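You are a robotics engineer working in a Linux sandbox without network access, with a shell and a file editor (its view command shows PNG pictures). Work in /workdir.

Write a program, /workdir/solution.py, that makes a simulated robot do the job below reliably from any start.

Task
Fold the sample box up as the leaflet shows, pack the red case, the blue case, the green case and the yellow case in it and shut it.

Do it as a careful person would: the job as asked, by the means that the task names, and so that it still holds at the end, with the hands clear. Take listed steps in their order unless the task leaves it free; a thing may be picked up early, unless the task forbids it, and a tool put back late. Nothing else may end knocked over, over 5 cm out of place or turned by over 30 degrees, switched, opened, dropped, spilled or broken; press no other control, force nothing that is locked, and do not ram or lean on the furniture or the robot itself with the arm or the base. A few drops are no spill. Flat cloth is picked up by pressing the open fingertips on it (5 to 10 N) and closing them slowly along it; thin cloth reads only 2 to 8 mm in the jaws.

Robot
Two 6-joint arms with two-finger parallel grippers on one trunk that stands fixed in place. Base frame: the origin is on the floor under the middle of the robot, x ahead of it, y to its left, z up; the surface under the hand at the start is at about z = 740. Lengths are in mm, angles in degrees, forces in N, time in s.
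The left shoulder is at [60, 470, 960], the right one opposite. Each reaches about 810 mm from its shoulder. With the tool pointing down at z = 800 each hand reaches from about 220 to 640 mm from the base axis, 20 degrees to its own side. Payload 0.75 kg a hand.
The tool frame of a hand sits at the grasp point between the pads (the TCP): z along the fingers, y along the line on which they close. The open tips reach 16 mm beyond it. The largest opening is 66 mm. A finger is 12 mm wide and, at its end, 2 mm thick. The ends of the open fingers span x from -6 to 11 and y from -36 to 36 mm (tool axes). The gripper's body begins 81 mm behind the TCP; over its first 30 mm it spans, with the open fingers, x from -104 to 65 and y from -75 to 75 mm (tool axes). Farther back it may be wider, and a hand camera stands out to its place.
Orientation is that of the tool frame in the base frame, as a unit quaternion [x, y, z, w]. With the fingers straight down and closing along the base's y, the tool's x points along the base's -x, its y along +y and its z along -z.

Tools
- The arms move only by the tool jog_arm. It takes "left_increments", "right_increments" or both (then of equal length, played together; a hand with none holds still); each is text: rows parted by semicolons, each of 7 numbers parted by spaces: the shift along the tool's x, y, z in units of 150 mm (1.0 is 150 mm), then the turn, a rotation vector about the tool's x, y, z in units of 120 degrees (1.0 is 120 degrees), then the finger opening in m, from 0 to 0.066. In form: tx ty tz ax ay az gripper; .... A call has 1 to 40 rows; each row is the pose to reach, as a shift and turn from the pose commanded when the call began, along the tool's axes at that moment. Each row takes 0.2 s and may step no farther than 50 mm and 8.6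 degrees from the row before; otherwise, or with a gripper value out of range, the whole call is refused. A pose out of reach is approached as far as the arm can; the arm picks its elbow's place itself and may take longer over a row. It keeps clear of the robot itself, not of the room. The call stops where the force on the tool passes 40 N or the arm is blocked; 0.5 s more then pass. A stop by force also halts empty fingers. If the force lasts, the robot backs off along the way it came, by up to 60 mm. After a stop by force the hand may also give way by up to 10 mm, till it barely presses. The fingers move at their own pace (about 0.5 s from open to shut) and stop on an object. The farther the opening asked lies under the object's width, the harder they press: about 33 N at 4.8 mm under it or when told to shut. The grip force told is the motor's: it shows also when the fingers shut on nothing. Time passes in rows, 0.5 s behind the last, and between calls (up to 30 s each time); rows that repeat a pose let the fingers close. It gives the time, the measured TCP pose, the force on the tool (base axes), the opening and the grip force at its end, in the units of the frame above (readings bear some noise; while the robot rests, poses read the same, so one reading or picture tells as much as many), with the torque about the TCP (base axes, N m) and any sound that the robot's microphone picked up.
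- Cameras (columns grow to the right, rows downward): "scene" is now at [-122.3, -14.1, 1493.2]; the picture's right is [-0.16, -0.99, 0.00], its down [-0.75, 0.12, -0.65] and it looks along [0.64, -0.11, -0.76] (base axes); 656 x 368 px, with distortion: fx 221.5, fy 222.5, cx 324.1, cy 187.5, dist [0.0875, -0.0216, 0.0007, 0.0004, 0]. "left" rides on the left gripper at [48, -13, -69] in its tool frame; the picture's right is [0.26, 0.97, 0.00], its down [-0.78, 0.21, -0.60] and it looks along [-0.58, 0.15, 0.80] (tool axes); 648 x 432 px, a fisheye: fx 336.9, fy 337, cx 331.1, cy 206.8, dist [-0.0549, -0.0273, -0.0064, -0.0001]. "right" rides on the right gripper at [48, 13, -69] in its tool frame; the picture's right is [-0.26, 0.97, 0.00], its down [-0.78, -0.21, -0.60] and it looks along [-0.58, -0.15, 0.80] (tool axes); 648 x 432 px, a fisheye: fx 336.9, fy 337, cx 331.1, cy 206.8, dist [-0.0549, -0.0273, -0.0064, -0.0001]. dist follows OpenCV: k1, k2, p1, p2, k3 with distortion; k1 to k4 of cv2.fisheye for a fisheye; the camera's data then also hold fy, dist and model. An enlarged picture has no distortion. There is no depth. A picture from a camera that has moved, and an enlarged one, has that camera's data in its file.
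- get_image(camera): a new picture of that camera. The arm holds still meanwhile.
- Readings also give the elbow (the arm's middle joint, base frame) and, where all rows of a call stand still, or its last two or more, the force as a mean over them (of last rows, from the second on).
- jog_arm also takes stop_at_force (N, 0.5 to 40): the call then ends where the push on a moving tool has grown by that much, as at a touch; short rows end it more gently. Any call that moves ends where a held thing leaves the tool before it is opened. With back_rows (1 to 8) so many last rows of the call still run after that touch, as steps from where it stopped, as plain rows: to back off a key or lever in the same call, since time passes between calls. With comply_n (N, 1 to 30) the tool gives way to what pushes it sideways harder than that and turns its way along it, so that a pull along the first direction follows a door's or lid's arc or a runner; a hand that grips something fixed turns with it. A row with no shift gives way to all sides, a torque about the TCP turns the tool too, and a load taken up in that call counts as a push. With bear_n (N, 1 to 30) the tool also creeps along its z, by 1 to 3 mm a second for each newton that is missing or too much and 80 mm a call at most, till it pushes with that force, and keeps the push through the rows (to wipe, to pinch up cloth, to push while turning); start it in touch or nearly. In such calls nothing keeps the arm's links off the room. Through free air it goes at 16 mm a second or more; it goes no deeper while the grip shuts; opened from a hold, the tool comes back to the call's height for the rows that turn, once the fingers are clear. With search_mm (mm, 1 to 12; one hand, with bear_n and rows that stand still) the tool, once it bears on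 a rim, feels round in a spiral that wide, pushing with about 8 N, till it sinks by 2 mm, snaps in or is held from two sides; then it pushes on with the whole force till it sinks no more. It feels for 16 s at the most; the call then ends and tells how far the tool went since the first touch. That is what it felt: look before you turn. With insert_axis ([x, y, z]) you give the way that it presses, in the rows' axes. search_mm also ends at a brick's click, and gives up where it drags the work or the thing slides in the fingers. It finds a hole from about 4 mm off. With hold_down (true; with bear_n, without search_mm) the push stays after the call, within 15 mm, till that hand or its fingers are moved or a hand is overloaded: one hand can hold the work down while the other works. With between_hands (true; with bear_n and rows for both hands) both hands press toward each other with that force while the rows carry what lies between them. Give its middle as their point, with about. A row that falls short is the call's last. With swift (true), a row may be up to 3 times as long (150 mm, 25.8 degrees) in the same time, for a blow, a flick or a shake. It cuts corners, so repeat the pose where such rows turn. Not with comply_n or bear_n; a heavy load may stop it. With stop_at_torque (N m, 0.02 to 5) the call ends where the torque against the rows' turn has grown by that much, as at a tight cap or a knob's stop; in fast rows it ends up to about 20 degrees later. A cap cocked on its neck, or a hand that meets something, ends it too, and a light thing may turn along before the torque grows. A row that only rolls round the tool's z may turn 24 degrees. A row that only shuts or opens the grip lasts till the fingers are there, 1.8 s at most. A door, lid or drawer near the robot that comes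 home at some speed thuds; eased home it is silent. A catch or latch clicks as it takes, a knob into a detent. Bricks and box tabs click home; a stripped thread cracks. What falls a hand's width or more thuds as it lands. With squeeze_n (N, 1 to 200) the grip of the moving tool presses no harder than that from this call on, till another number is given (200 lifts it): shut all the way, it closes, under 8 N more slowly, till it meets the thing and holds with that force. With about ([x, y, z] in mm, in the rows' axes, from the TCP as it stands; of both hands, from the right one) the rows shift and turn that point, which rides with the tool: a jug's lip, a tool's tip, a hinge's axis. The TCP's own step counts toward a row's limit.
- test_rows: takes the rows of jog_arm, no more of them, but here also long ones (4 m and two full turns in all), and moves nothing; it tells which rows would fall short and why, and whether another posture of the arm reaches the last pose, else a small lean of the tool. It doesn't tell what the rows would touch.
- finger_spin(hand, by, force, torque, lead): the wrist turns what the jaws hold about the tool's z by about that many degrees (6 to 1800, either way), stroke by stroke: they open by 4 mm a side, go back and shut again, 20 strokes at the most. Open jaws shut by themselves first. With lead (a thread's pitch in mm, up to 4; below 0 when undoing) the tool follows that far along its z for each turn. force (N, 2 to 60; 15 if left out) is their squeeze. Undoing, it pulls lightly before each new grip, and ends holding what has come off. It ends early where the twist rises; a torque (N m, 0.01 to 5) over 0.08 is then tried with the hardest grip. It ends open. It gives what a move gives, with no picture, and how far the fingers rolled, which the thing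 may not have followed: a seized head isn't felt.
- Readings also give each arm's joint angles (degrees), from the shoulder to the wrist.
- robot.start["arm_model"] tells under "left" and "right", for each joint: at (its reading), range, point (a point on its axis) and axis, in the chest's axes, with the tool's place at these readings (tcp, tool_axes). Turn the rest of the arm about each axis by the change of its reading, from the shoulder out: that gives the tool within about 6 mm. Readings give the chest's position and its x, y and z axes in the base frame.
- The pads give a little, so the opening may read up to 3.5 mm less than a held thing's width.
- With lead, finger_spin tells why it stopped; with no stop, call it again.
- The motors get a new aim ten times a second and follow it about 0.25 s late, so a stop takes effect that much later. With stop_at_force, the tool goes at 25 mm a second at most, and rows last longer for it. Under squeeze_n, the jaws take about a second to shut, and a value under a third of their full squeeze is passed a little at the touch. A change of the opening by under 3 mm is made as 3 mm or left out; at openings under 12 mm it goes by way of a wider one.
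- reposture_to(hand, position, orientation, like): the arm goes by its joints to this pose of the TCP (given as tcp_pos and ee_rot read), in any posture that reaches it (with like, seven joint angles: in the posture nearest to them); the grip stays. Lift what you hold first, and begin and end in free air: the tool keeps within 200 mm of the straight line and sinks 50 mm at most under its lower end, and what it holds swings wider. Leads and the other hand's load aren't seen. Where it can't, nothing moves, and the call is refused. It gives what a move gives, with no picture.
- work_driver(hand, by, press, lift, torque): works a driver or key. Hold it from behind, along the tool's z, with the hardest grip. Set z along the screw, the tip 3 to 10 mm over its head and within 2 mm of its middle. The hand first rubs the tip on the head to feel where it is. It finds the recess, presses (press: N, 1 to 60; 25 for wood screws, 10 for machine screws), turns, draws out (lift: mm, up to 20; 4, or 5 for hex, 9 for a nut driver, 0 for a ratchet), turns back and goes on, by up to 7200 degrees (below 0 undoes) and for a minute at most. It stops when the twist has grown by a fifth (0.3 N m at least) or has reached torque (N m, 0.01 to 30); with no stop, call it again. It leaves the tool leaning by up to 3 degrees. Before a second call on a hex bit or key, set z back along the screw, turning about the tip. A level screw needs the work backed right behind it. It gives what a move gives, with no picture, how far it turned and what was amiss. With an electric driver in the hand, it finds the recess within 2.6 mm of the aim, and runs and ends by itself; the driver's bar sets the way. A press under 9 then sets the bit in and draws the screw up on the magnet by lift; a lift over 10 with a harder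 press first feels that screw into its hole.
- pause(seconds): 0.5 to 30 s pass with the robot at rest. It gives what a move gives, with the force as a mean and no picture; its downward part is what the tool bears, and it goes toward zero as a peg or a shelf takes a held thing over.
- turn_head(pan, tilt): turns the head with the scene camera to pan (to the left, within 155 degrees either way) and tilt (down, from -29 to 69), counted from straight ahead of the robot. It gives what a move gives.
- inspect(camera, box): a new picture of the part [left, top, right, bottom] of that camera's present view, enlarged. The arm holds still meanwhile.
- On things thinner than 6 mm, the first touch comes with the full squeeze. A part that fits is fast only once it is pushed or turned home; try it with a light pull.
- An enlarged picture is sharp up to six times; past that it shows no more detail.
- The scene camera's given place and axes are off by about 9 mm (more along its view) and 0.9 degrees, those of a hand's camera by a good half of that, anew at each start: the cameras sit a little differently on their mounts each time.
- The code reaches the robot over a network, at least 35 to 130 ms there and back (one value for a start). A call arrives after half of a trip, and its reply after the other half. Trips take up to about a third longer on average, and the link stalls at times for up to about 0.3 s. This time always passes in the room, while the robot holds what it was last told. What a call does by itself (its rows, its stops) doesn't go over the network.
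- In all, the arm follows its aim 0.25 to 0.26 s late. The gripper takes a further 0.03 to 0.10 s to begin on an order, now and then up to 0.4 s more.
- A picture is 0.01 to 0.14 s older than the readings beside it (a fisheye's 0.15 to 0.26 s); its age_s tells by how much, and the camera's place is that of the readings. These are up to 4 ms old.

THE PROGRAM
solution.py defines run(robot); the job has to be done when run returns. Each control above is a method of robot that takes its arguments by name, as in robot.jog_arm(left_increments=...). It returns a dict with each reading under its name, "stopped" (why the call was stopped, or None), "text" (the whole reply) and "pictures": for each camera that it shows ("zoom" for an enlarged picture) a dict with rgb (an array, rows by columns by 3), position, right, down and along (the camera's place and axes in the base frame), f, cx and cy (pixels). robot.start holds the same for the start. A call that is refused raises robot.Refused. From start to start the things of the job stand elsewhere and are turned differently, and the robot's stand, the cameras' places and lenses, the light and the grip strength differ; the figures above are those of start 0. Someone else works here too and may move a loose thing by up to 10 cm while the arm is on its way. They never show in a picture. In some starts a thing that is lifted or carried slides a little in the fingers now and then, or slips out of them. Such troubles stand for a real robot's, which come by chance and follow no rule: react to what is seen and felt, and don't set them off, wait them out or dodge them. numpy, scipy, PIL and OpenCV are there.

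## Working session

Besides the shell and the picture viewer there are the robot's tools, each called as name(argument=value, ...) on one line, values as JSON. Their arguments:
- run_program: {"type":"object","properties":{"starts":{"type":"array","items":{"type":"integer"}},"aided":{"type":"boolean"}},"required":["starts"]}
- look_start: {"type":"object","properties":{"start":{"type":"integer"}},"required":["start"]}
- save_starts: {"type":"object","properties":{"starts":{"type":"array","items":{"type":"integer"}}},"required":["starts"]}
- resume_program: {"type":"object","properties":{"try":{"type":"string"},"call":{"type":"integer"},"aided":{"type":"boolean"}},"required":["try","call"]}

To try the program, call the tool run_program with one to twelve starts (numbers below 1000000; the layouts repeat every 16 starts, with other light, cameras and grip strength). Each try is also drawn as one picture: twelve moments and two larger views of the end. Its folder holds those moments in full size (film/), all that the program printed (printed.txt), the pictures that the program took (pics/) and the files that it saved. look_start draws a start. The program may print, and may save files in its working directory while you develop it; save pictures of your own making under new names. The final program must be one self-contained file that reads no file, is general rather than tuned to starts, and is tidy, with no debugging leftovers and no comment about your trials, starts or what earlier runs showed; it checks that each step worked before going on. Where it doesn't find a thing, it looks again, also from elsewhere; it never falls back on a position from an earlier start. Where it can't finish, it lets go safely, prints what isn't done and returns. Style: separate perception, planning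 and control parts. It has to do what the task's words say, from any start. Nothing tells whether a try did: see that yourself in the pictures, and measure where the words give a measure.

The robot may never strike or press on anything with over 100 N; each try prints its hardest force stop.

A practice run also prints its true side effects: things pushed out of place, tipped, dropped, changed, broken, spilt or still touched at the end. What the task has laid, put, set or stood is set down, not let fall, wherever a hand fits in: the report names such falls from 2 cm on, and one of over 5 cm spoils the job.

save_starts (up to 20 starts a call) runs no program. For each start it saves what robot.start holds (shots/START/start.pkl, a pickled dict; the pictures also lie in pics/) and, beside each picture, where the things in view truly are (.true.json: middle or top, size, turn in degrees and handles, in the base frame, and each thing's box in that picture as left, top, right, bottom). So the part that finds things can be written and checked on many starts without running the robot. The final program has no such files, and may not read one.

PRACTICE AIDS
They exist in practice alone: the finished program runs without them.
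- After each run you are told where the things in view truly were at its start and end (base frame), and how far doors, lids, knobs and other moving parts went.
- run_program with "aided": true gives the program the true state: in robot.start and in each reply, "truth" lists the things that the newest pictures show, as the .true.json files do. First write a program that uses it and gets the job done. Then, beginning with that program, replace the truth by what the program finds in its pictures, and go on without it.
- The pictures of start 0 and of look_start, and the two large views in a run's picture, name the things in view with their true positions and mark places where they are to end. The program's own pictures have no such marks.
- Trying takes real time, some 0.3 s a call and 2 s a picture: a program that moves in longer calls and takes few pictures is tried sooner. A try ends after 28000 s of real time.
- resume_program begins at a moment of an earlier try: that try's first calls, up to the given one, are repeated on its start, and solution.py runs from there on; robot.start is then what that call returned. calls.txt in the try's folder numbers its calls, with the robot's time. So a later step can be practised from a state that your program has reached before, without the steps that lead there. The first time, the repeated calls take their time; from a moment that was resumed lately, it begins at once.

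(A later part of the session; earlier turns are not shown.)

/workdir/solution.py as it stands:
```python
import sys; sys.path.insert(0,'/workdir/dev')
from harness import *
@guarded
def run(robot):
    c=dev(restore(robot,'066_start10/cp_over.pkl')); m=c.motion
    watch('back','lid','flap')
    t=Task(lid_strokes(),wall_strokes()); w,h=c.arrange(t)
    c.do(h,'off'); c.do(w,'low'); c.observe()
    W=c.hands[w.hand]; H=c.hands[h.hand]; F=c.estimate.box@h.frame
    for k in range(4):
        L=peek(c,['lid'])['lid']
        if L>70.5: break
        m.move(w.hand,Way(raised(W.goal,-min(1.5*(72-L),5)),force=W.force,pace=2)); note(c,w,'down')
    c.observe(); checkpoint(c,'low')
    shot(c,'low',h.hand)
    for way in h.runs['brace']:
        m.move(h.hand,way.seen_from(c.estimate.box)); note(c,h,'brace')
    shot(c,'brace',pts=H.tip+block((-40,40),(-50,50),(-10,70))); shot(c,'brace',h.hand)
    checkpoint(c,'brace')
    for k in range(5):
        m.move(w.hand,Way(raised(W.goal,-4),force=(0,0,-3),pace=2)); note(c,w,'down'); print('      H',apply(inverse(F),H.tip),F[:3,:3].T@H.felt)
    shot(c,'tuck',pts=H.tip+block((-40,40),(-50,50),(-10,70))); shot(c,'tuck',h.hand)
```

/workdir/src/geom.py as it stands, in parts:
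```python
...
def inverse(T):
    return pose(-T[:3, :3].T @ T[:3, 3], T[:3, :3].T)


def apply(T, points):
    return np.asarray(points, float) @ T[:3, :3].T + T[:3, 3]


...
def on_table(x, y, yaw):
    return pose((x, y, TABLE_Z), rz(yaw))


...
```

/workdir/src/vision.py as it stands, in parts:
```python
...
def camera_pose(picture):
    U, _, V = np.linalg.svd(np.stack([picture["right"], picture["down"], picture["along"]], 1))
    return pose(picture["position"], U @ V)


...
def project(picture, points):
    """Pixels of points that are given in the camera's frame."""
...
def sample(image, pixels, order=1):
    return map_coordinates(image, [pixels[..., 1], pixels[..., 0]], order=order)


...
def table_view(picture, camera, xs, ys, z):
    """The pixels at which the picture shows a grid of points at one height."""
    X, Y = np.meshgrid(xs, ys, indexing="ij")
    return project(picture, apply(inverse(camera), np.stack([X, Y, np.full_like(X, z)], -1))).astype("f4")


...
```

```bash
cd /workdir; d=$(ls -d runs/*/ | tail -1); cat ${d}out.txt; cp ${d}sheet.png s.png
```

```text
   r off tip [40.2 -0.4 52.7] off [ 0.2 -0.4  0.2] F [ 2.  -1.1  0.5] w 0.0 {'back': 90.6, 'lid': 57.2, 'flap': 64.1} [348.0, -123.0, 741.0]
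   l low tip [-81.2  -1.2  77.5] off [ 0.1 -1.2  0.5] F [2.7 2.7 2.1] w 0.0 {'back': 90.6, 'lid': 66.0, 'flap': 64.1} [348.0, -124.0, 741.0]
sync  50 98 [ 352.7 -122.   -13.5] ([348.0, -124.0, 741.0], -12.0, 0) front:89 top:88 inner:91 back:91 lid:66 flap:64 side+:89 fe+:80 be+:90 wing+:102 side-:89 fe-:90 be-:92 wing-:97
   l down tip [-77.1  -2.9  72.7] off [-1.2 -0.9  0.7] F [2.3 1.2 2.3] w 0.0 {'back': 90.6, 'lid': 69.5, 'flap': 64.1} [348.0, -124.0, 741.0]
   l down tip [-77.2  -2.3  69.6] off [-1.3 -0.3  1.4] F [1.  1.9 2.6] w 0.0 {'back': 90.6, 'lid': 72.0, 'flap': 64.1} [348.0, -124.0, 741.0]
sync  51 102 [ 352.8 -122.3  -13.5] ([348.0, -124.0, 741.0], -12.0, 0) front:89 top:88 inner:91 back:91 lid:72 flap:64 side+:89 fe+:80 be+:90 wing+:102 side-:89 fe-:90 be-:92 wing-:97
CHECKPOINT low call 753
   r brace tip [11.6  0.9 51.4] off [ 1.6  0.9 -1.1] F [ 2.6 -2.2 -0.3] w 0.0 {'back': 90.6, 'lid': 72.2, 'flap': 64.9} [348.0, -124.0, 741.0]
   r brace tip [ 5.9  0.5 49.9] off [ 3.9  0.5 -2.6] F [ 3.7 -0.3 -2.2] w 0.0 {'back': 90.6, 'lid': 71.8, 'flap': 76.6} [348.0, -125.0, 741.0]
   r brace tip [-4.3 -1.2 50.5] off [ 1.7 -1.2 -2. ] F [ 3.8 -1.4 -2. ] w 0.0 {'back': 90.6, 'lid': 71.8, 'flap': 94.0} [348.0, -125.0, 741.0]
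   r brace tip [-11.6  -0.9  51.7] off [ 1.4 -0.9 -0.8] F [ 4.8 -1.   0. ] w 0.0 {'back': 90.5, 'lid': 71.8, 'flap': 106.3} [348.0, -125.0, 741.0]
CHECKPOINT brace call 764
   l down tip [-78.1  -3.2  69.6] off [-2.6 -1.3  5.4] F [3.8 1.9 5.5] w 0.0 {'back': 90.5, 'lid': 72.0, 'flap': 106.0} [348.0, -125.0, 741.0]
      H [-11.1  -0.6  51.2] [ 6.4  0.2 -0.4]
   l down tip [-78.3  -3.8  68.3] off [-2.8 -1.9  8.1] F [5.8 4.2 9.5] w 0.0 {'back': 90.5, 'lid': 72.8, 'flap': 105.2} [349.0, -125.0, 741.0]
      H [-10.7  -0.6  50.5] [ 7.6 -0.2 -1.4]
   l down tip [-77.   -5.   60.2] off [-1.5 -3.1  4.1] F [3.3 1.1 4.7] w 0.0 {'back': 88.3, 'lid': 81.6, 'flap': 99.7} [350.0, -123.0, 741.0]
      H [-10.9  -0.7  50.4] [ 4.  -1.  -1.7]
   l down tip [-76.4  -4.9  54.5] off [-0.9 -3.   2.3] F [1.2 0.8 3.3] w 0.0 {'back': 86.7, 'lid': 87.3, 'flap': 90.2} [350.0, -122.0, 741.0]
      H [-11.7  -0.8  50.6] [ 2.9 -1.5 -0.1]
   l down tip [-75.8  -3.2  46.9] off [-0.3 -1.4 -1.3] F [0.9 1.3 3.5] w 0.0 {'back': 87.2, 'lid': 92.2, 'flap': 87.3} [350.0, -121.0, 741.0]
      H [-14.1  -1.8  51.4] [ 1.  -0.1  0.5]
CHECKPOINT end call 776
```

View /workdir/s.png

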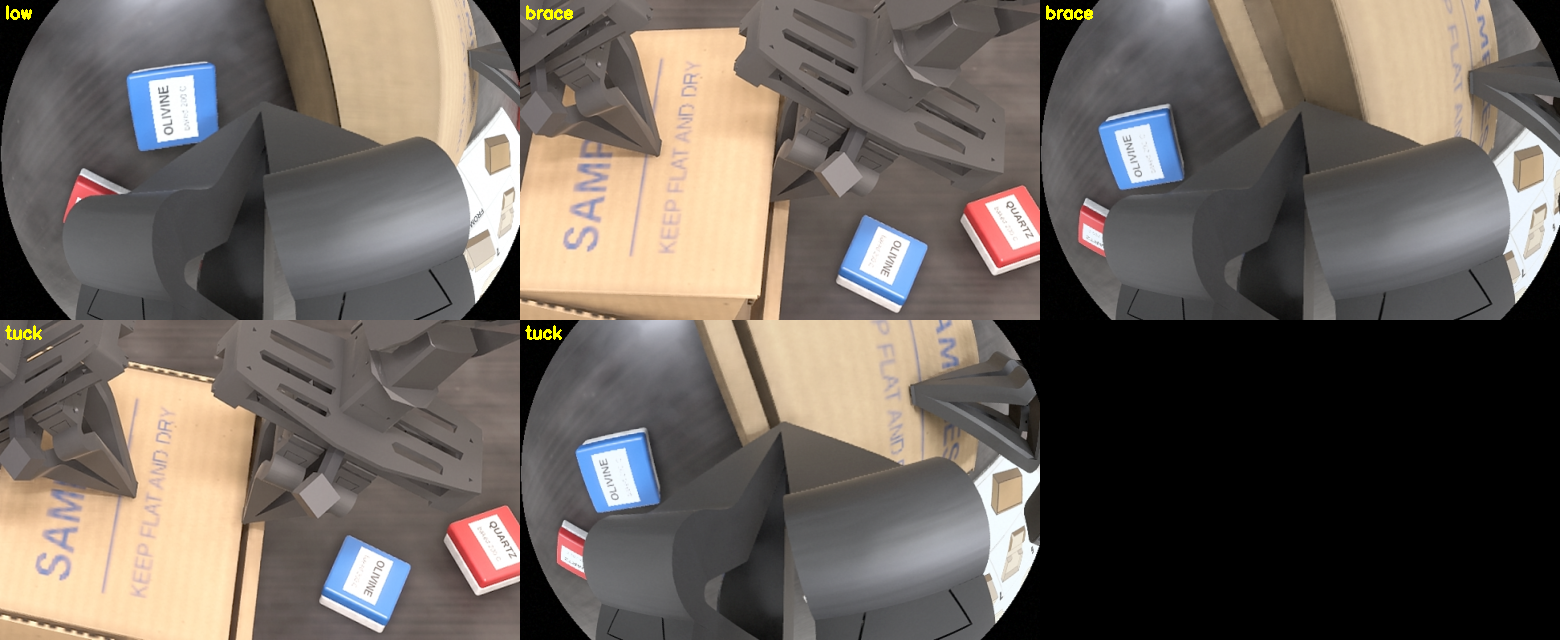

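```bash
cd /workdir; ls runs/053_start10; for r in 046 050 051 052 053; do echo "== $r"; cat runs/${r}_start10/solution.py 2>/dev/null | tail -n +4; cut -c1-200 runs/${r}_start10/out.txt; done
```

```text
calls.txt
cp_end.pkl
film
film.png
out.txt
pics
printed.txt
servo.pkl
sheet.png
solution.py
== 046
def run(robot):
    c=dev(restore(robot,'035_start10/cp_aim.pkl')); m=c.motion
    roll=Task(roll_strokes(),clamp_strokes())
    watch('front','top','inner')
    w=min((s for s in roll.workers if s.hand=='right'),key=lambda s:gap_between(c.estimate.box@s.first.tool,c.hands['right'].goal)[1])
    h=min((s for s in roll.holders if s.hand=='left'),key=lambda s:sum(gap_between(c.estimate.box@s.runs['press'][0].tool,c.hands['left'].goal)))
    def say(l):
        note(c,w,l); H=c.hands[w.hand]; C=inverse(c.estimate.box@w.frame); T=C@H.tool
        tips=[apply(T,TIP+(0,s*H.width/2,0)) for s in (1,-1)]; tips.sort(key=lambda p:p[0]); p=tips[0]-(0,0,45)
        print('      r',np.hypot(p[0],p[2]),'phi',np.degrees(np.arctan2(p[2],p[0]))%360,'low',tips[1],'grasp',m.reply['right_grasp_force'],[x for x in m.reply['text'].split('\n')[20:] if 'head pan' not in x and 'chest' not in x])
    c.do(w,'fold',squeeze_n=200)
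    W=[x.seen_from(c.estimate.box) for x in w.runs['roll']]
    for a,b in ((0,2),(2,4),(4,6),(6,7),(7,9)):
        m.move(w.hand,*W[a:b]); say('r%d'%b)
    checkpoint(c,'r8')
    c.do(w,'shut',squeeze_n=200); say('shut')
    checkpoint(c,'shut')
    H=c.hands[w.hand]
    for f in (4,8,12):
        m.move(w.hand,Way(H.goal,f,rest=3)); say('open%d'%f)
    c.do(w,'leave'); c.park(w.hand); c.do(h,'leave'); c.park(); c.observe(); shot(c,'end')
   r fold tip [ 5.4  0.8 52. ] off [-0.7  0.8  1.3] F [ 4.2 -0.6  2.2] w 19.4 {'front': 85.9, 'top': 6.2, 'inner': 21.3} [371.0, 3.0, 741.0]
   r r2 tip [-4.9 -1.9 51. ] off [-3.1 -1.9  1.8] F [ 7.1 -0.2  6.9] w 22.0 {'front': 91.3, 'top': 13.4, 'inner': 29.5} [372.0, 4.0, 741.0]
      r 18.79 phi 130.61 low [ 2.4 -1.9 42.8] grasp 0.1 []
   r r4 tip [-9.5 -1.8 45.7] off [-3.7 -1.8  3. ] F [ 2.1 -1.2 13. ] w 23.2 {'front': 91.2, 'top': 43.7, 'inner': 34.3} [372.0, 4.0, 741.0]
      r 20.35 phi 158.48 low [-0.  -1.9 39. ] grasp 3.6 []
   r r6 tip [-9.1 -1.1 39.6] off [-2.7 -1.1  5. ] F [ 1.1 -2.1 17.2] w 23.2 {'front': 90.3, 'top': 69.1, 'inner': 43.2} [372.0, 4.0, 741.0]
      r 20.0 phi 183.9 low [ 1.8 -1.1 35.5] grasp 4.0 []
   r r7 tip [-5.9  0.1 26.1] off [ 2.3  0.1 -0.9] F [-3.2 -0.4  7.9] w 26.8 {'front': 88.4, 'top': 96.7, 'inner': 54.0} [372.0, 4.0, 741.0]
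      r 24.56 phi 219.7 low [ 7.1  0.1 22.9] grasp 2.5 []
   r r9 tip [-10.1   1.7  11.8] off [-0.7  1.7  0.3] F [-1.1  0.6  5.3] w 26.6 {'front': 88.6, 'top': 97.3, 'inner': 60.8} [372.0, 4.0, 741.0]
      r 39.98 phi 234.25 low [ 3.2  1.7 11.1] grasp 2.3 []
CHECKPOINT r8 call 359
   r shut tip [-9.4 -0.8 12.2] off [-6.2 -0.8  2.2] F [ 0.  -1.1 -0.6] w 20.6 {'front': 88.6, 'top': 94.6, 'inner': 64.6} [370.0, 2.0, 741.0]
   r shut tip [-9.4 -0.8 12.2] off [-6.2 -0.8  2.2] F [ 0.  -1.1 -0.6] w 20.6 {'front': 88.6, 'top': 94.6, 'inner': 64.7} [370.0, 2.0, 741.0]
      r 38.07 phi 238.78 low [ 0.9 -0.8 12. ] grasp 31.6 []
CHECKPOINT shut call 362
   r open4 tip [-9.2 -0.8 12.2] off [-5.9 -0.8  2.2] F [-6.8 -0.2  6.8] w 20.4 {'front': 88.6, 'top': 93.3, 'inner': 66.6} [370.0, 1.0, 741.0]
      r 37.93 phi 239.33 low [ 1.  -0.9 12. ] grasp 30.4 []
   r open8 tip [-6.6 -1.1 13.3] off [-3.4 -1.1  3.3] F [-5.7  0.2 -0.9] w 16.0 {'front': 88.6, 'top': 79.4, 'inner': 87.8} [370.0, 1.0, 741.0]
      r 34.83 phi 245.19 low [ 1.4 -1.1 13.2] grasp 22.2 []
   r open12 tip [-6.4 -1.  13.3] off [-3.2 -1.   3.3] F [-1.3 -0.6  6.8] w 15.6 {'front': 88.6, 'top': 78.6, 'inner': 89.1} [370.0, 1.0, 741.0]
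      r 34.69 phi 245.81 low [ 1.4 -0.9 13.2] grasp 21.4 []
   r leave tip [-2.5  2.  59.5] off [ 0.8  2.  -0.5] F [-0.1  0.5 -0.7] w 39.6 {'front': 51.0, 'top': 53.9, 'inner': 46.5} [369.0, 1.0, 741.0]
   l leave tip [ 2.2  0.  53.7] off [ 0.2  0.  -0.2] F [-0.1  0.3 -2.1] w 20.2 {'front': 50.7, 'top': 53.8, 'inner': 46.4} [374.0, 0.0, 741.0]
sync  151 297 [378.1   1.  -14.7] ([374.0, 0.0, 741.0], -15.0, 0) front:51 top:54 inner:46 side+:81 fe+:81 be+:80 side-:82 fe-:80 be-:80
CHECKPOINT end call 379
== 050
def run(robot):
    c=dev(restore(robot,'048_start10/cp_pressed.pkl')); m=c.motion
    roll=Task(roll_strokes(),clamp_strokes())
    watch('front','top','inner')
    w=min((s for s in roll.workers if s.hand=='right'),key=lambda s:sum(gap_between(c.estimate.box@s.runs['roll'][-1].tool,c.hands['right'].goal)))
    h=min((s for s in roll.holders if s.hand=='left'),key=lambda s:sum(gap_between(c.estimate.box@s.runs['press'][0].tool,c.hands['left'].goal)))
    H=c.hands[w.hand]; C=c.estimate.box@w.frame; T=inverse(C)@H.goal; flip=np.sign(T[0,1]); lean=np.degrees(np.arcsin(T[1,2])); print(flip,lean)
    def say(l):
        note(c,w,l); T=inverse(C)@H.tool
        tips=[apply(T,TIP+(0,s*H.width/2,0)) for s in (1,-1)]; tips.sort(key=lambda p:p[0])
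        print('      in',tips[0],'out',tips[1],'grasp',m.reply['right_grasp_force'],[x for x in m.reply['text'].split('\n')[20:] if 'head pan' not in x and 'chest' not in x])
    def at(x,z,tilt,o,cmd=None,**k): return Way(C@jaws((x,z),-1,tilt,o,flip,lean),o if cmd is None else cmd,**k)
    G=H.goal
    m.move(w.hand,Way(G,0,(0,0,-10),rest=1))
    c.do(h,'leave'); say('unclamped')
    mine=cKDTree(hand_points('right',inverse(c.estimate.box)@G,9))
    opts=[]
    for u,ln,fl,tip in itertools.product((-75,-60,60,75),(15,25,35,45),(1,-1),(0,-20,20)):
        z=ry(np.sign(u)*ln)@rx(tip)@vec(0,0,-1); R=pointing(z,(0,fl,0))
        T=tip_at((u,-70,49+abs(R[2,0])*0),R)
        d=mine.query(hand_points('left',T,0))[0].min(); mg=joint_margin('left',c.estimate.box@T)
        if mg>3: opts.append((min(d,35)+min(mg,10)-ln/10-abs(tip)/4,u,ln,fl,tip,d,mg,T))
    opts.sort(key=lambda o:-o[0]); [print(*o[:-1]) for o in opts[:5]]
    T=c.estimate.box@opts[0][-1]
    m.travel('left',raised(T,12),0); m.settle('left'); state(c,'left','over')
    checkpoint(c,'over')
    for f in (8,16,24,32):
        m.move('left',Way(T,None,(0,0,-f),pace=4,rest=4)); print(m.reply['text'].split('\n')[20:]); state(c,'left','press'); say('press%d'%f)
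    shot(c,'pressed')
    checkpoint(c,'pressed')
    c.do(w,'leave'); c.park('right')
    m.move('left',Way(T,pace=4),Way(raised(T,30))); say('up')
    c.park(); c.observe(); shot(c,'end')
-1.0 -0.0
   l leave tip [ 2.7 -0.1 54.5] off [ 0.8 -0.1  0.6] F [-1.4  0.1 -1.4] w 20.2 {'front': 90.0, 'top': 70.7, 'inner': 109.4} [371.0, 3.0, 741.0]
   r unclamped tip [-4.7  0.1 13.4] off [-1.9  0.1  2.1] F [-1.3 -1.5  8.3] w 8.6 {'front': 90.0, 'top': 70.7, 'inner': 109.4} [371.0, 3.0, 741.0]
      in [-9.   0.1 13.1] out [-0.4  0.  13.7] grasp 27.9 []
30.6 -75 45 1 0 25.1 22.58
28.78 -75 45 -1 0 24.44 8.83
25.07 -75 45 1 20 26.2 8.37
25.04 -75 35 1 0 18.54 23.48
22.36 -75 45 1 -20 21.86 16.46
over left tip [-84.  -20.7 109.7] goal [-75. -70.  61.] F [-1.9  1.5 -0.2] w 0.0 {'inner': 109.5, 'front': 90.4, 'top': 70.6, 'front ear-': 89.8, 'side-': 91.7, 'side+': 88.3, 'back ear+': 79.9} ([371
CHECKPOINT over call 389
['chest axes: [[1.0, 0.0, 0.0001], [0.0, 1.0, -0.0001], [-0.0001, 0.0001, 1.0]]', 'head pan, tilt: [0.0, 55.0]']
press left tip [-83.9 -20.8 109.7] goal [-75. -70.  49.] F [-0.7  1.8  0.2] w 0.0 {'inner': 109.5, 'front': 90.4, 'top': 70.6, 'front ear-': 89.8, 'side-': 91.7, 'side+': 88.3, 'back ear+': 79.9} ([37
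   r press8 tip [-4.6  0.1 13.4] off [-1.8  0.1  2.1] F [-1.9 -1.1 11. ] w 8.4 {'front': 90.4, 'top': 70.6, 'inner': 109.5} [371.0, 2.0, 741.0]
      in [-8.8  0.1 13.1] out [-0.4  0.1 13.7] grasp 27.4 []
['chest axes: [[1.0, 0.0, 0.0001], [0.0, 1.0, -0.0001], [-0.0001, 0.0001, 1.0]]', 'head pan, tilt: [0.0, 55.0]']
press left tip [-83.9 -20.8 109.5] goal [-75. -70.  49.] F [-1.6  1.2  0.1] w 0.0 {'inner': 109.5, 'front': 90.4, 'top': 70.6, 'front ear-': 89.8, 'side-': 91.7, 'side+': 88.3, 'back ear+': 79.9} ([37
   r press16 tip [-4.6  0.1 13.4] off [-1.8  0.1  2.1] F [-0.5 -0.7  9.8] w 8.4 {'front': 90.4, 'top': 70.6, 'inner': 109.5} [371.0, 2.0, 741.0]
      in [-8.8  0.1 13.1] out [-0.4  0.1 13.7] grasp 27.6 []
['chest axes: [[1.0, 0.0, 0.0001], [0.0, 1.0, -0.0001], [-0.0001, 0.0001, 1.0]]', 'head pan, tilt: [0.0, 55.0]']
press left tip [-83.9 -20.9 109.5] goal [-75. -70.  49.] F [-0.8  1.9  0.3] w 0.0 {'inner': 109.5, 'front': 90.4, 'top': 70.7, 'front ear-': 89.8, 'side-': 91.7, 'side+': 88.3, 'back ear+': 79.8} ([37
   r press24 tip [-4.6  0.1 13.4] off [-1.8  0.1  2.1] F [-1.2 -1.2 10. ] w 8.4 {'front': 90.4, 'top': 70.7, 'inner': 109.5} [371.0, 2.0, 741.0]
      in [-8.8  0.1 13.1] out [-0.4  0.1 13.7] grasp 27.7 []
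['chest axes: [[1.0, 0.0, 0.0001], [0.0, 1.0, -0.0001], [-0.0001, 0.0001, 1.0]]', 'head pan, tilt: [0.0, 55.0]']
press left tip [-84.  -21.1 109.5] goal [-75. -70.  49.] F [-0.5  1.1  1.3] w 0.0 {'inner': 109.4, 'front': 90.4, 'top': 70.7, 'front ear-': 89.8, 'side-': 91.7, 'side+': 88.3, 'back ear+': 79.8} ([37
   r press32 tip [-4.6  0.1 13.4] off [-1.8  0.1  2.1] F [-1.7 -2.2  9.7] w 8.4 {'front': 90.4, 'top': 70.7, 'inner': 109.4} [371.0, 2.0, 741.0]
      in [-8.8  0.1 13.1] out [-0.4  0.1 13.7] grasp 27.2 []
CHECKPOINT pressed call 398
   r leave tip [-3.8  1.3 60.2] off [-0.6  1.3  0.2] F [-0.3  0.7 -1.4] w 39.6 {'front': 89.7, 'top': 70.0, 'inner': 108.1} [371.0, 2.0, 741.0]
   r up tip [-3.   1.2 65.2] off [-336.2  -31.6 -137.4] F [ 0.9  0.1 -1.1] w 39.6 {'front': 89.7, 'top': 70.0, 'inner': 108.1} [371.0, 2.0, 741.0]
      in [-22.8   1.1  65.2] out [16.8  1.2 65.2] grasp 0.1 []
sync  88 234 [374.7   3.4 -14.3] ([371.0, 2.0, 741.0], -15.0, 0) front:90 top:70 inner:108 side+:88 fe+:80 be+:80 side-:92 fe-:90 be-:80
CHECKPOINT end call 409
== 051
def run(robot):
    c=dev(restore(robot,'050_start10/cp_pressed.pkl')); m=c.motion
    watch('front','top','inner')
    H=c.hands['right']; L=c.hands['left']
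    for n in SIDE:
        T=c.hands[n].read; D=nudge_of(inverse(T)@pose(c.estimate.box[:3,:3]@(0,-10*SIDE[n],0))@T)/([150]*3+[120]*3)
        print(n,c.robot.test_rows(**{n+'_increments':' '.join('%.4f'%v for v in D)+' 0.0'})['text'])
    T=L.read; D=nudge_of(inverse(T)@pose(c.estimate.box[:3,:3]@(0,-10,0))@T)/([150]*3+[120]*3)
    r=m.take(c.robot.jog_arm(left_increments=' '.join('%.4f'%v for v in D)+' 0.0')); print(r['text'][:400],r['stopped'],list(r))
    m.reposture('left',raised(pose(c.estimate.box[:3,:3]@(0,70,0))@L.read,20)); c.park('left')
    C=c.estimate.box@crease_frame('front',0)
    m.move('right',Way(H.goal,40,rest=1),Way(raised(H.goal,50),pace=12)); state(c,'right'); print(peek(c,WATCH))
    R0=H.goal[:3,:3]
    best=max((rz(a)@R0 for a in (90,-90)),key=lambda R:joint_margin('right',tip_at(apply(C,(-7,0,50)),R)))
    T=tip_at(apply(C,(-7,0,49)),best)
    m.move('right',Way(raised(T,14),20),free=True); m.settle('right'); state(c,'right'); print(peek(c,WATCH))
    checkpoint(c,'over')
    for f in (8,16,24,32):
        m.move('right',Way(T,None,(0,0,-f),pace=4,rest=4)); print([x for x in m.reply['text'].split('\n') if ':' not in x or 'soun' in x]); print(peek(c,WATCH)); state(c,'right')
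    shot(c,'pressed')
    m.move('right',Way(T,pace=4),Way(raised(T,30)))
    c.park(); c.observe(); shot(c,'end')
left left hand would fall short: row 1 (row 1: the arm would meet the other arm; short by 10.0 mm and 0.0 degrees; no clear posture reaches the last pose from here; it does with the tool turned by [-1
right right hand would fall short: row 1 (row 1: the arm would meet the other arm; short by 10.0 mm and 0.0 degrees; no clear posture reaches the last pose from here; it does with the tool turned by [
time_s: 561.4
left_tcp_pos: [280.6, -0.5, 867.5]
left_ee_rot: [0.18, 0.968, 0.022, 0.174]
left_contact_force: [-0.5, 1.7, -0.5]
left_moment: [-0.03, 0.01, 0.03]
left_grip_width: 0.0
left_grasp_force: 0.1
left_joint angles: [72.0, 33.8, 0.0, 80.1, -21.7, 60.4, 60.8]
left_elbow: [127.0, 264.1, 1176.2]
left hand out of reach, approached as far as the arm can: row 1 (row 1: the arm would meet the othe None ['stopped', 'text', 'time_s', 'left_tcp_pos', 'left_ee_rot', 'left_contact_force', 'left_moment
     cmd left None 562.5 [ 1.9 -2.7 -0.8] [ 7.4 -0.1 12.8 -1.1  1.1  0.2]
 right tip [  0.8 -74.2  63.4] goal [  0.  -73.8  62.7] F [ 0.2  0.3 -0.7] w 39.6 {'top': 70.0, 'inner': 108.2, 'front': 89.7, 'side+': 88.4, 'side-': 91.5, 'back ear+': 79.8, 'back ear-': 80.2} ([371
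{'front': 89.7, 'top': 70.0, 'inner': 108.2}
 right tip [ -0.2 -69.8  64.2] goal [  0.  -69.6  64.4] F [ 0.4 -0.5 -1.2] w 19.6 {'top': 70.0, 'inner': 108.2, 'front': 89.7, 'front ear-': 89.6, 'side-': 91.5, 'side+': 88.4, 'back ear+': 79.8} ([37
{'front': 89.7, 'top': 70.0, 'inner': 108.2}
CHECKPOINT over call 408
[]
{'front': 89.8, 'top': 70.0, 'inner': 108.1}
 right tip [ -1.7 -72.6  49.9] goal [  0.  -69.6  50.4] F [-1.  -3.2 10.8] w 19.6 {'top': 70.0, 'inner': 108.1, 'front': 89.8, 'front ear-': 89.6, 'side-': 88.3, 'side+': 88.3, 'back ear+': 79.8} ([37
[]
{'front': 89.8, 'top': 70.1, 'inner': 107.9}
 right tip [ -1.5 -72.6  49.9] goal [  0.  -69.6  50.4] F [-0.4 -3.6 18.1] w 19.6 {'top': 70.1, 'inner': 107.9, 'front': 89.8, 'front ear-': 89.6, 'side-': 88.3, 'side+': 88.3, 'back ear+': 79.8} ([37
[]
{'front': 89.8, 'top': 70.2, 'inner': 107.6}
 right tip [ -1.5 -72.6  49.9] goal [  0.  -69.6  50.4] F [-1.  -2.  24.1] w 19.6 {'top': 70.2, 'inner': 107.6, 'front': 89.8, 'front ear-': 89.6, 'side-': 88.3, 'side+': 88.3, 'back ear+': 79.8} ([37
[]
{'front': 89.7, 'top': 70.5, 'inner': 107.2}
 right tip [ -1.5 -72.7  49.9] goal [  0.  -69.6  50.4] F [ 0.2 -2.  28.1] w 19.2 {'top': 70.5, 'inner': 107.2, 'front': 89.7, 'front ear-': 89.6, 'side-': 88.3, 'side+': 88.3, 'back ear+': 79.8} ([37
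sync  119 263 [374.7   3.6 -14.5] ([371.0, 2.0, 741.0], -15.0, 0) front:90 top:70 inner:107 side+:88 fe+:80 be+:80 side-:88 fe-:90 be-:80
CHECKPOINT end call 424
== 052
def run(robot):
    c=dev(restore(robot,'051_start10/cp_over.pkl')); m=c.motion
    watch('front','top','inner')
    H=c.hands['right']
    C=c.estimate.box@crease_frame('front',0)
    def at(x,z,tilt,o,cmd=None,**k): return Way(C@jaws((x,z),-1,tilt,o,-1,0),o if cmd is None else cmd,**k)
    def say(l):
        A=peek(c,WATCH); f,t,i=[A[k] for k in WATCH]
        v=-76.6-45*cos(f)-6.7*cos(f+t)-45.9*cos(f+t+i); z=1.4+45*sin(f)+6.7*sin(f+t)+45.9*sin(f+t+i)
        print(l,apply(inverse(C),H.tip),'F',C[:3,:3].T@H.felt,'w',H.width,m.reply['right_grasp_force'],A,'tab',v,z,[x for x in m.reply if x[:5] not in('left_','right','chest','stopp','text','time_','head ','truth','pictu')])
    m.move('right',at(-17,62,0,26),at(-17,12,0,26),free=True); m.settle('right'); say('down')
    checkpoint(c,'down')
    G=H.goal
    for f in (4,6,7.5,10,13):
        m.move('right',Way(G,0,rest=8),squeeze_n=f); say('sq%g'%f)
    for f in (10,20,30):
        m.move('right',Way(G,0,(0,0,-f),rest=4)); say('press%g'%f)
    for box in ([200,0,420,150],):
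        keep(c.robot.inspect(camera='right',box=box)['pictures']['zoom'],'z')
down [-3.9  1.2 11.2] F [-2.5  1.  -1.7] w 25.6 0.2 {'front': 89.7, 'top': 70.0, 'inner': 108.2} tab -68.87 2.85 []
CHECKPOINT down call 414
sq4 [-4.9 -0.4 13. ] F [ 0.4 -0.6  0.1] w 10.2 3.8 {'front': 89.8, 'top': 69.7, 'inner': 108.2} tab -68.64 2.88 []
sq6 [-4.6 -0.2 12.7] F [ 1.9 -1.6  0.7] w 8.6 13.4 {'front': 89.9, 'top': 71.3, 'inner': 108.8} tab -70.34 2.66 []
sq7.5 [-5.1  0.3 12.7] F [-0.5 -1.1  6.8] w 8.6 13.7 {'front': 89.9, 'top': 71.4, 'inner': 108.7} tab -70.33 2.65 []
sq10 [-5.2  0.3 12.6] F [ 0.5 -1.9  8. ] w 8.6 14.2 {'front': 89.9, 'top': 71.8, 'inner': 108.4} tab -70.4 2.6 []
sq13 [-4.5  0.7 12.7] F [-1.7  0.1  0.1] w 8.6 13.7 {'front': 89.9, 'top': 72.0, 'inner': 108.1} tab -70.31 2.58 []
press10 [-3.7  0.8 12.7] F [-1.1 -0.   8.3] w 8.6 13.7 {'front': 89.9, 'top': 72.4, 'inner': 107.8} tab -70.38 2.54 []
press20 [-3.5  0.9 11.9] F [-2.   0.5 16.4] w 8.6 14.5 {'front': 89.6, 'top': 79.3, 'inner': 101.1} tab -70.34 1.79 []
press30 [-3.1  0.5  7.3] F [-6.8  2.  15.9] w 8.6 14.7 {'front': 89.6, 'top': 80.2, 'inner': 100.3} tab -70.4 1.69 ['heard']
CHECKPOINT end call 431
== 053
def run(robot):
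    c=dev(restore(robot,'052_start10/cp_end.pkl')); m=c.motion
    watch('front','top','inner')
    H=c.hands['right']
    C=c.estimate.box@crease_frame('front',0)
    def at(x,z,tilt,o,cmd=None,**k): return Way(C@jaws((x,z),-1,tilt,o,-1,0),o if cmd is None else cmd,**k)
    def say(l):
        A=peek(c,WATCH); f,t,i=[A[k] for k in WATCH]
        v=-76.6-45*cos(f)-6.7*cos(f+t)-45.9*cos(f+t+i); z=1.4+45*sin(f)+6.7*sin(f+t)+45.9*sin(f+t+i)
        print(l,apply(inverse(C),H.tip),'F',C[:3,:3].T@H.felt,'w',H.width,m.reply['right_grasp_force'],A,'tab',v,z,[x for x in m.reply if x[:5] not in('left_','right','chest','stopp','text','time_','head ','truth','pictu')])
    print(m.reply.get('heard'))
    G=H.goal
    m.move('right',Way(G,0,rest=1),Way(G,30,rest=2),Way(raised(G,50),pace=12),squeeze_n=200); say('left')
    m.take(c.robot.pause(seconds=10)); say('later')
    R0=H.goal[:3,:3]
    best=max((rz(a)@R0 for a in (90,-90)),key=lambda R:joint_margin('right',tip_at(apply(C,(-7,0,50)),R)))
    T=tip_at(apply(C,(-7,0,48)),best)
    m.move('right',Way(raised(T,14),20),free=True); m.settle('right')
    for f in (8,16,24,32):
        m.move('right',Way(T,None,(0,0,-f),pace=4,rest=4)); say('ridge%d'%f); print(m.reply.get('heard'))
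    m.move('right',Way(T,pace=4),Way(raised(T,30))); say('up')
    m.take(c.robot.pause(seconds=20)); say('later')
    c.park(); c.observe(); shot(c,'end')
click, click
left [-4.7 -0.8 61.7] F [-0.9 -0.  -1.8] w 29.6 0.0 {'front': 89.5, 'top': 79.7, 'inner': 99.2} tab -69.13 1.77 []
later [-6.7 -0.5 64.9] F [-1.7  0.5 -0.6] w 29.6 0.1 {'front': 89.5, 'top': 79.7, 'inner': 99.2} tab -69.13 1.77 []
ridge8 [-4.  -0.1 47.2] F [ 1.9 -1.8  7.8] w 20.4 0.1 {'front': 89.9, 'top': 79.7, 'inner': 99.2} tab -69.13 1.72 []
None
ridge16 [-4.5  0.1 47.1] F [ 1.4 -0.7 13.2] w 20.4 0.1 {'front': 90.6, 'top': 79.8, 'inner': 99.2} tab -69.2 1.62 []
None
ridge24 [-4.8  0.2 46.1] F [-0.8 -0.5 17.9] w 20.4 0.0 {'front': 90.5, 'top': 87.4, 'inner': 91.7} tab -69.19 0.74 []
None
ridge32 [-4.5  0.2 46.1] F [ 1.  -0.5 25.6] w 20.6 0.2 {'front': 90.2, 'top': 88.7, 'inner': 90.3} tab -69.1 0.63 []
None
up [-7.1  0.5 77.8] F [-0.1  0.5 -1.2] w 20.6 0.0 {'front': 89.3, 'top': 88.8, 'inner': 90.3} tab -69.17 0.74 []
later [-9.3  2.6 83.2] F [-0.3  0.2 -0.7] w 20.6 0.0 {'front': 89.3, 'top': 88.8, 'inner': 90.3} tab -69.17 0.74 []
sync  140 264 [375.5   0.8 -15.4] ([372.0, 0.0, 742.0], -16.0, 0) front:89 top:89 inner:90 side+:89 fe+:80 be+:80 side-:91 fe-:90 be-:80
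CHECKPOINT end call 458
```

```bash
cd /workdir; cat > dev/r1.py <<'EOF'
import sys,pickle; sys.path.insert(0,'/workdir/src')
from plan import *
ims=[]
for s in range(16):
    st=pickle.load(open(f'/workdir/shots/{s}/start.pkl','rb')); pic=st['pictures']['scene']; cam=camera_pose(pic)
    xs,ys=np.arange(900,100,-4.),np.arange(700,-700,-4.)
    px=table_view(pic,cam,xs,ys,TABLE_Z)
    ims.append(cv2.remap(pic['rgb'],px,None,cv2.INTER_LINEAR))
cv2.imwrite('/workdir/m1.png',np.vstack([np.hstack(ims[i:i+4]) for i in range(0,16,4)])[...,::-1])
EOF
python dev/r1.py
```

```text
(no output)
```

View /workdir/m1.png

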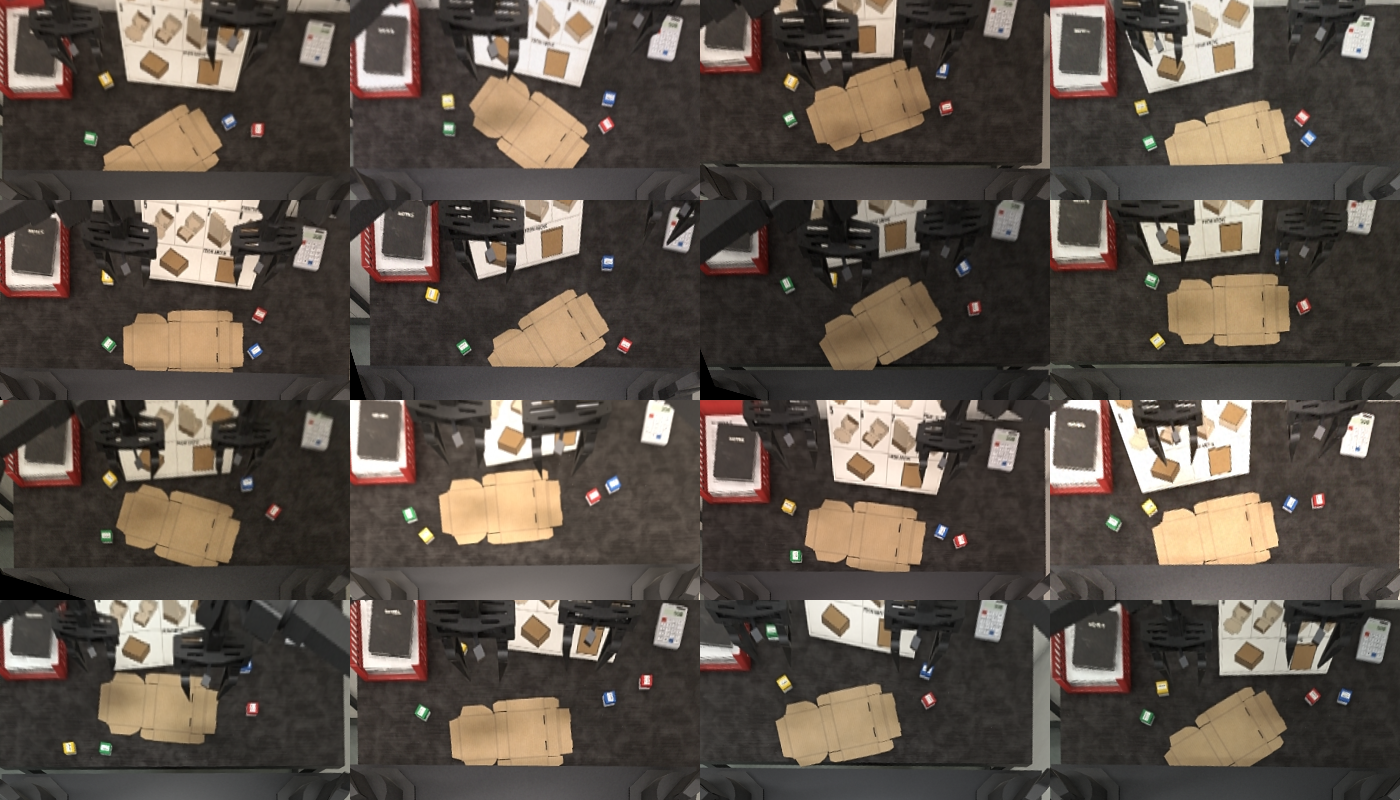

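save_starts(starts=[16,17,18,19,20,21,22,23,24,25,26,27,28,29,30,31,32,33,34,35])

```text
shots/16: start.pkl, pics/000_scene.true.json, pics/000_right.true.json, pics/000_left.true.json
shots/17: start.pkl, pics/000_scene.true.json, pics/000_right.true.json, pics/000_left.true.json
shots/18: start.pkl, pics/000_scene.true.json, pics/000_right.true.json, pics/000_left.true.json
shots/19: start.pkl, pics/000_scene.true.json, pics/000_right.true.json, pics/000_left.true.json
shots/20: start.pkl, pics/000_scene.true.json, pics/000_right.true.json, pics/000_left.true.json
shots/21: start.pkl, pics/000_scene.true.json, pics/000_right.true.json, pics/000_left.true.json
shots/22: start.pkl, pics/000_scene.true.json, pics/000_right.true.json, pics/000_left.true.json
shots/23: start.pkl, pics/000_scene.true.json, pics/000_right.true.json, pics/000_left.true.json
shots/24: start.pkl, pics/000_scene.true.json, pics/000_right.true.json, pics/000_left.true.json
shots/25: start.pkl, pics/000_scene.true.json, pics/000_right.true.json, pics/000_left.true.json
shots/26: start.pkl, pics/000_scene.true.json, pics/000_right.true.json, pics/000_left.true.json
shots/27: start.pkl, pics/000_scene.true.json, pics/000_right.true.json, pics/000_left.true.json
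shots/28: start.pkl, pics/000_scene.true.json, pics/000_right.true.json, pics/000_left.true.json
shots/29: start.pkl, pics/000_scene.true.json, pics/000_right.true.json, pics/000_left.true.json
shots/30: start.pkl, pics/000_scene.true.json, pics/000_right.true.json, pics/000_left.true.json
shots/31: start.pkl, pics/000_scene.true.json, pics/000_right.true.json, pics/000_left.true.json
shots/32: start.pkl, pics/000_scene.true.json, pics/000_right.true.json, pics/000_left.true.json
shots/33: start.pkl, pics/000_scene.true.json, pics/000_right.true.json, pics/000_left.true.json
shots/34: start.pkl, pics/000_scene.true.json, pics/000_right.true.json, pics/000_left.true.json
shots/35: start.pkl, pics/000_scene.true.json, pics/000_right.true.json, pics/000_left.true.json
```

```bash
cd /workdir; ls shots/16 shots/16/pics; python -c "
import json,glob
f=glob.glob('shots/16/pics/*scene.true.json')[0]; t=json.load(open(f)); 
t=t if isinstance(t,list) else t['things']
for x in t[:3]: print(x)
print([x['name'] for x in t])"
```

```text
shots/16:
pics
start.pkl

shots/16/pics:
000_left.json
000_left.png
000_left.true.json
000_right.json
000_right.png
000_right.true.json
000_scene.json
000_scene.png
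000_scene.true.json
{'name': 'sample box', 'centre': [300.0, 25.0, 741.0], 'size': [183.0, 153.0, 3.0], 'yaw': 32.0, 'tilt': 0, 'foot_top_z': [740.0, 743.0], 'box': [286, 166, 354, 216]}
{'name': 'red case', 'centre': [375.0, -298.0, 749.0], 'size': [41.0, 41.0, 18.0], 'yaw': -1.0, 'tilt': 0, 'foot_top_z': [740.0, 758.0], 'box': [405, 169, 420, 181]}
{'name': 'sample box inside', 'top': [299.0, 26.0, 743.0], 'size': [156.0, 116.0], 'yaw': 32.0}
['sample box', 'red case', 'sample box inside', 'blue case', 'green case', 'yellow case', 'sample box wall top', 'sample box front wall', 'sample box inner wall', 'sample box left front ear', 'sample box right front ear', 'sample box left side', 'sample box right side', 'sample box back wall', 'sample box left back ear', 'sample box right back ear']
```

```bash
cd /workdir; cat > dev/r2.py <<'EOF'
import sys,pickle,json; sys.path.insert(0,'/workdir/src')
from plan import *
np.set_printoptions(precision=2,suppress=True,linewidth=150)
S={}
for s in range(36):
    st=pickle.load(open(f'/workdir/shots/{s}/start.pkl','rb')); pic=st['pictures']['scene']; cam=camera_pose(pic)
    T={t['name']:t for t in json.load(open(f'/workdir/shots/{s}/pics/000_scene.true.json'))}
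    hsv=cv2.cvtColor(pic['rgb'].astype('f4')/255,cv2.COLOR_RGB2HSV)
    for n,t in T.items():
        if n.endswith('case'):
            l,tp,r,b=t['box']; p=hsv[tp:b,l:r].reshape(-1,3); p=p[np.argsort(-p[:,1]*p[:,2])[:15]]
            p[:,0]=(p[:,0]+30)%360-30
            S.setdefault(n,[]).append(np.median(p,0))
    b=T['sample box']; B=on_table(*b['centre'][:2],b['yaw'])
    px=project(pic,apply(inverse(cam)@B,[(u,v,3) for u in range(0,80,10) for v in range(-50,150,10)]))
    S.setdefault('card',[]).append(np.median([sample(hsv[...,k],px,0) for k in range(3)],1))
    px=project(pic,apply(inverse(cam),[(u,v,740) for u in range(260,500,10) for v in (-520,-500,480,500)]))
    S.setdefault('table',[]).append(np.median([sample(hsv[...,k],px,0) for k in range(3)],1))
for n,v in S.items(): print(n,len(v),*np.percentile(v,[0,10,50,90,100],axis=0).T)
print(np.percentile(np.array(S['table'])[:,2]/np.array(S['card'])[:,2],[0,50,100]))
EOF
python dev/r2.py
```

```text
Traceback (most recent call last):
  File "/workdir/dev/r2.py", line 7, in <module>
    T={t['name']:t for t in json.load(open(f'/workdir/shots/{s}/pics/000_scene.true.json'))}
       ~^^^^^^^^
TypeError: string indices must be integers, not 'str'
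```

```bash
cd /workdir; sed -i "s/true.json'))}/true.json'))['things']}/" dev/r2.py; python dev/r2.py
```

```text
Traceback (most recent call last):
  File "/workdir/dev/r2.py", line 11, in <module>
    l,tp,r,b=t['box']; p=hsv[tp:b,l:r].reshape(-1,3); p=p[np.argsort(-p[:,1]*p[:,2])[:15]]
             ~^^^^^^^
KeyError: 'box'
```

```bash
cd /workdir; sed -i "s/if n.endswith('case'):/if n.endswith('case') and 'box' in t:/" dev/r2.py; python dev/r2.py
```

```text
red case 36 [-3.   -0.87  1.94  3.64  4.88] [0.56 0.6  0.64 0.68 0.72] [0.37 0.52 0.66 0.79 0.91]
blue case 35 [215.45 217.01 218.77 220.53 224.  ] [0.27 0.46 0.53 0.6  0.63] [0.31 0.4  0.54 0.71 0.86]
green case 36 [120.   127.94 134.33 140.31 145.22] [0.34 0.41 0.49 0.54 0.57] [0.27 0.45 0.55 0.67 0.8 ]
yellow case 36 [39.42 42.46 46.19 50.25 55.57] [0.47 0.51 0.62 0.67 0.72] [0.53 0.78 0.89 0.98 1.  ]
card 36 [28.24 30.2  33.55 37.07 38.31] [0.3  0.34 0.4  0.43 0.47] [0.47 0.64 0.77 0.87 1.  ]
table 36 [ 12.    20.    26.76  35.14 165.  ] [0.04 0.09 0.17 0.23 0.3 ] [0.11 0.17 0.2  0.25 0.31]
[0.23 0.27 0.31]
```

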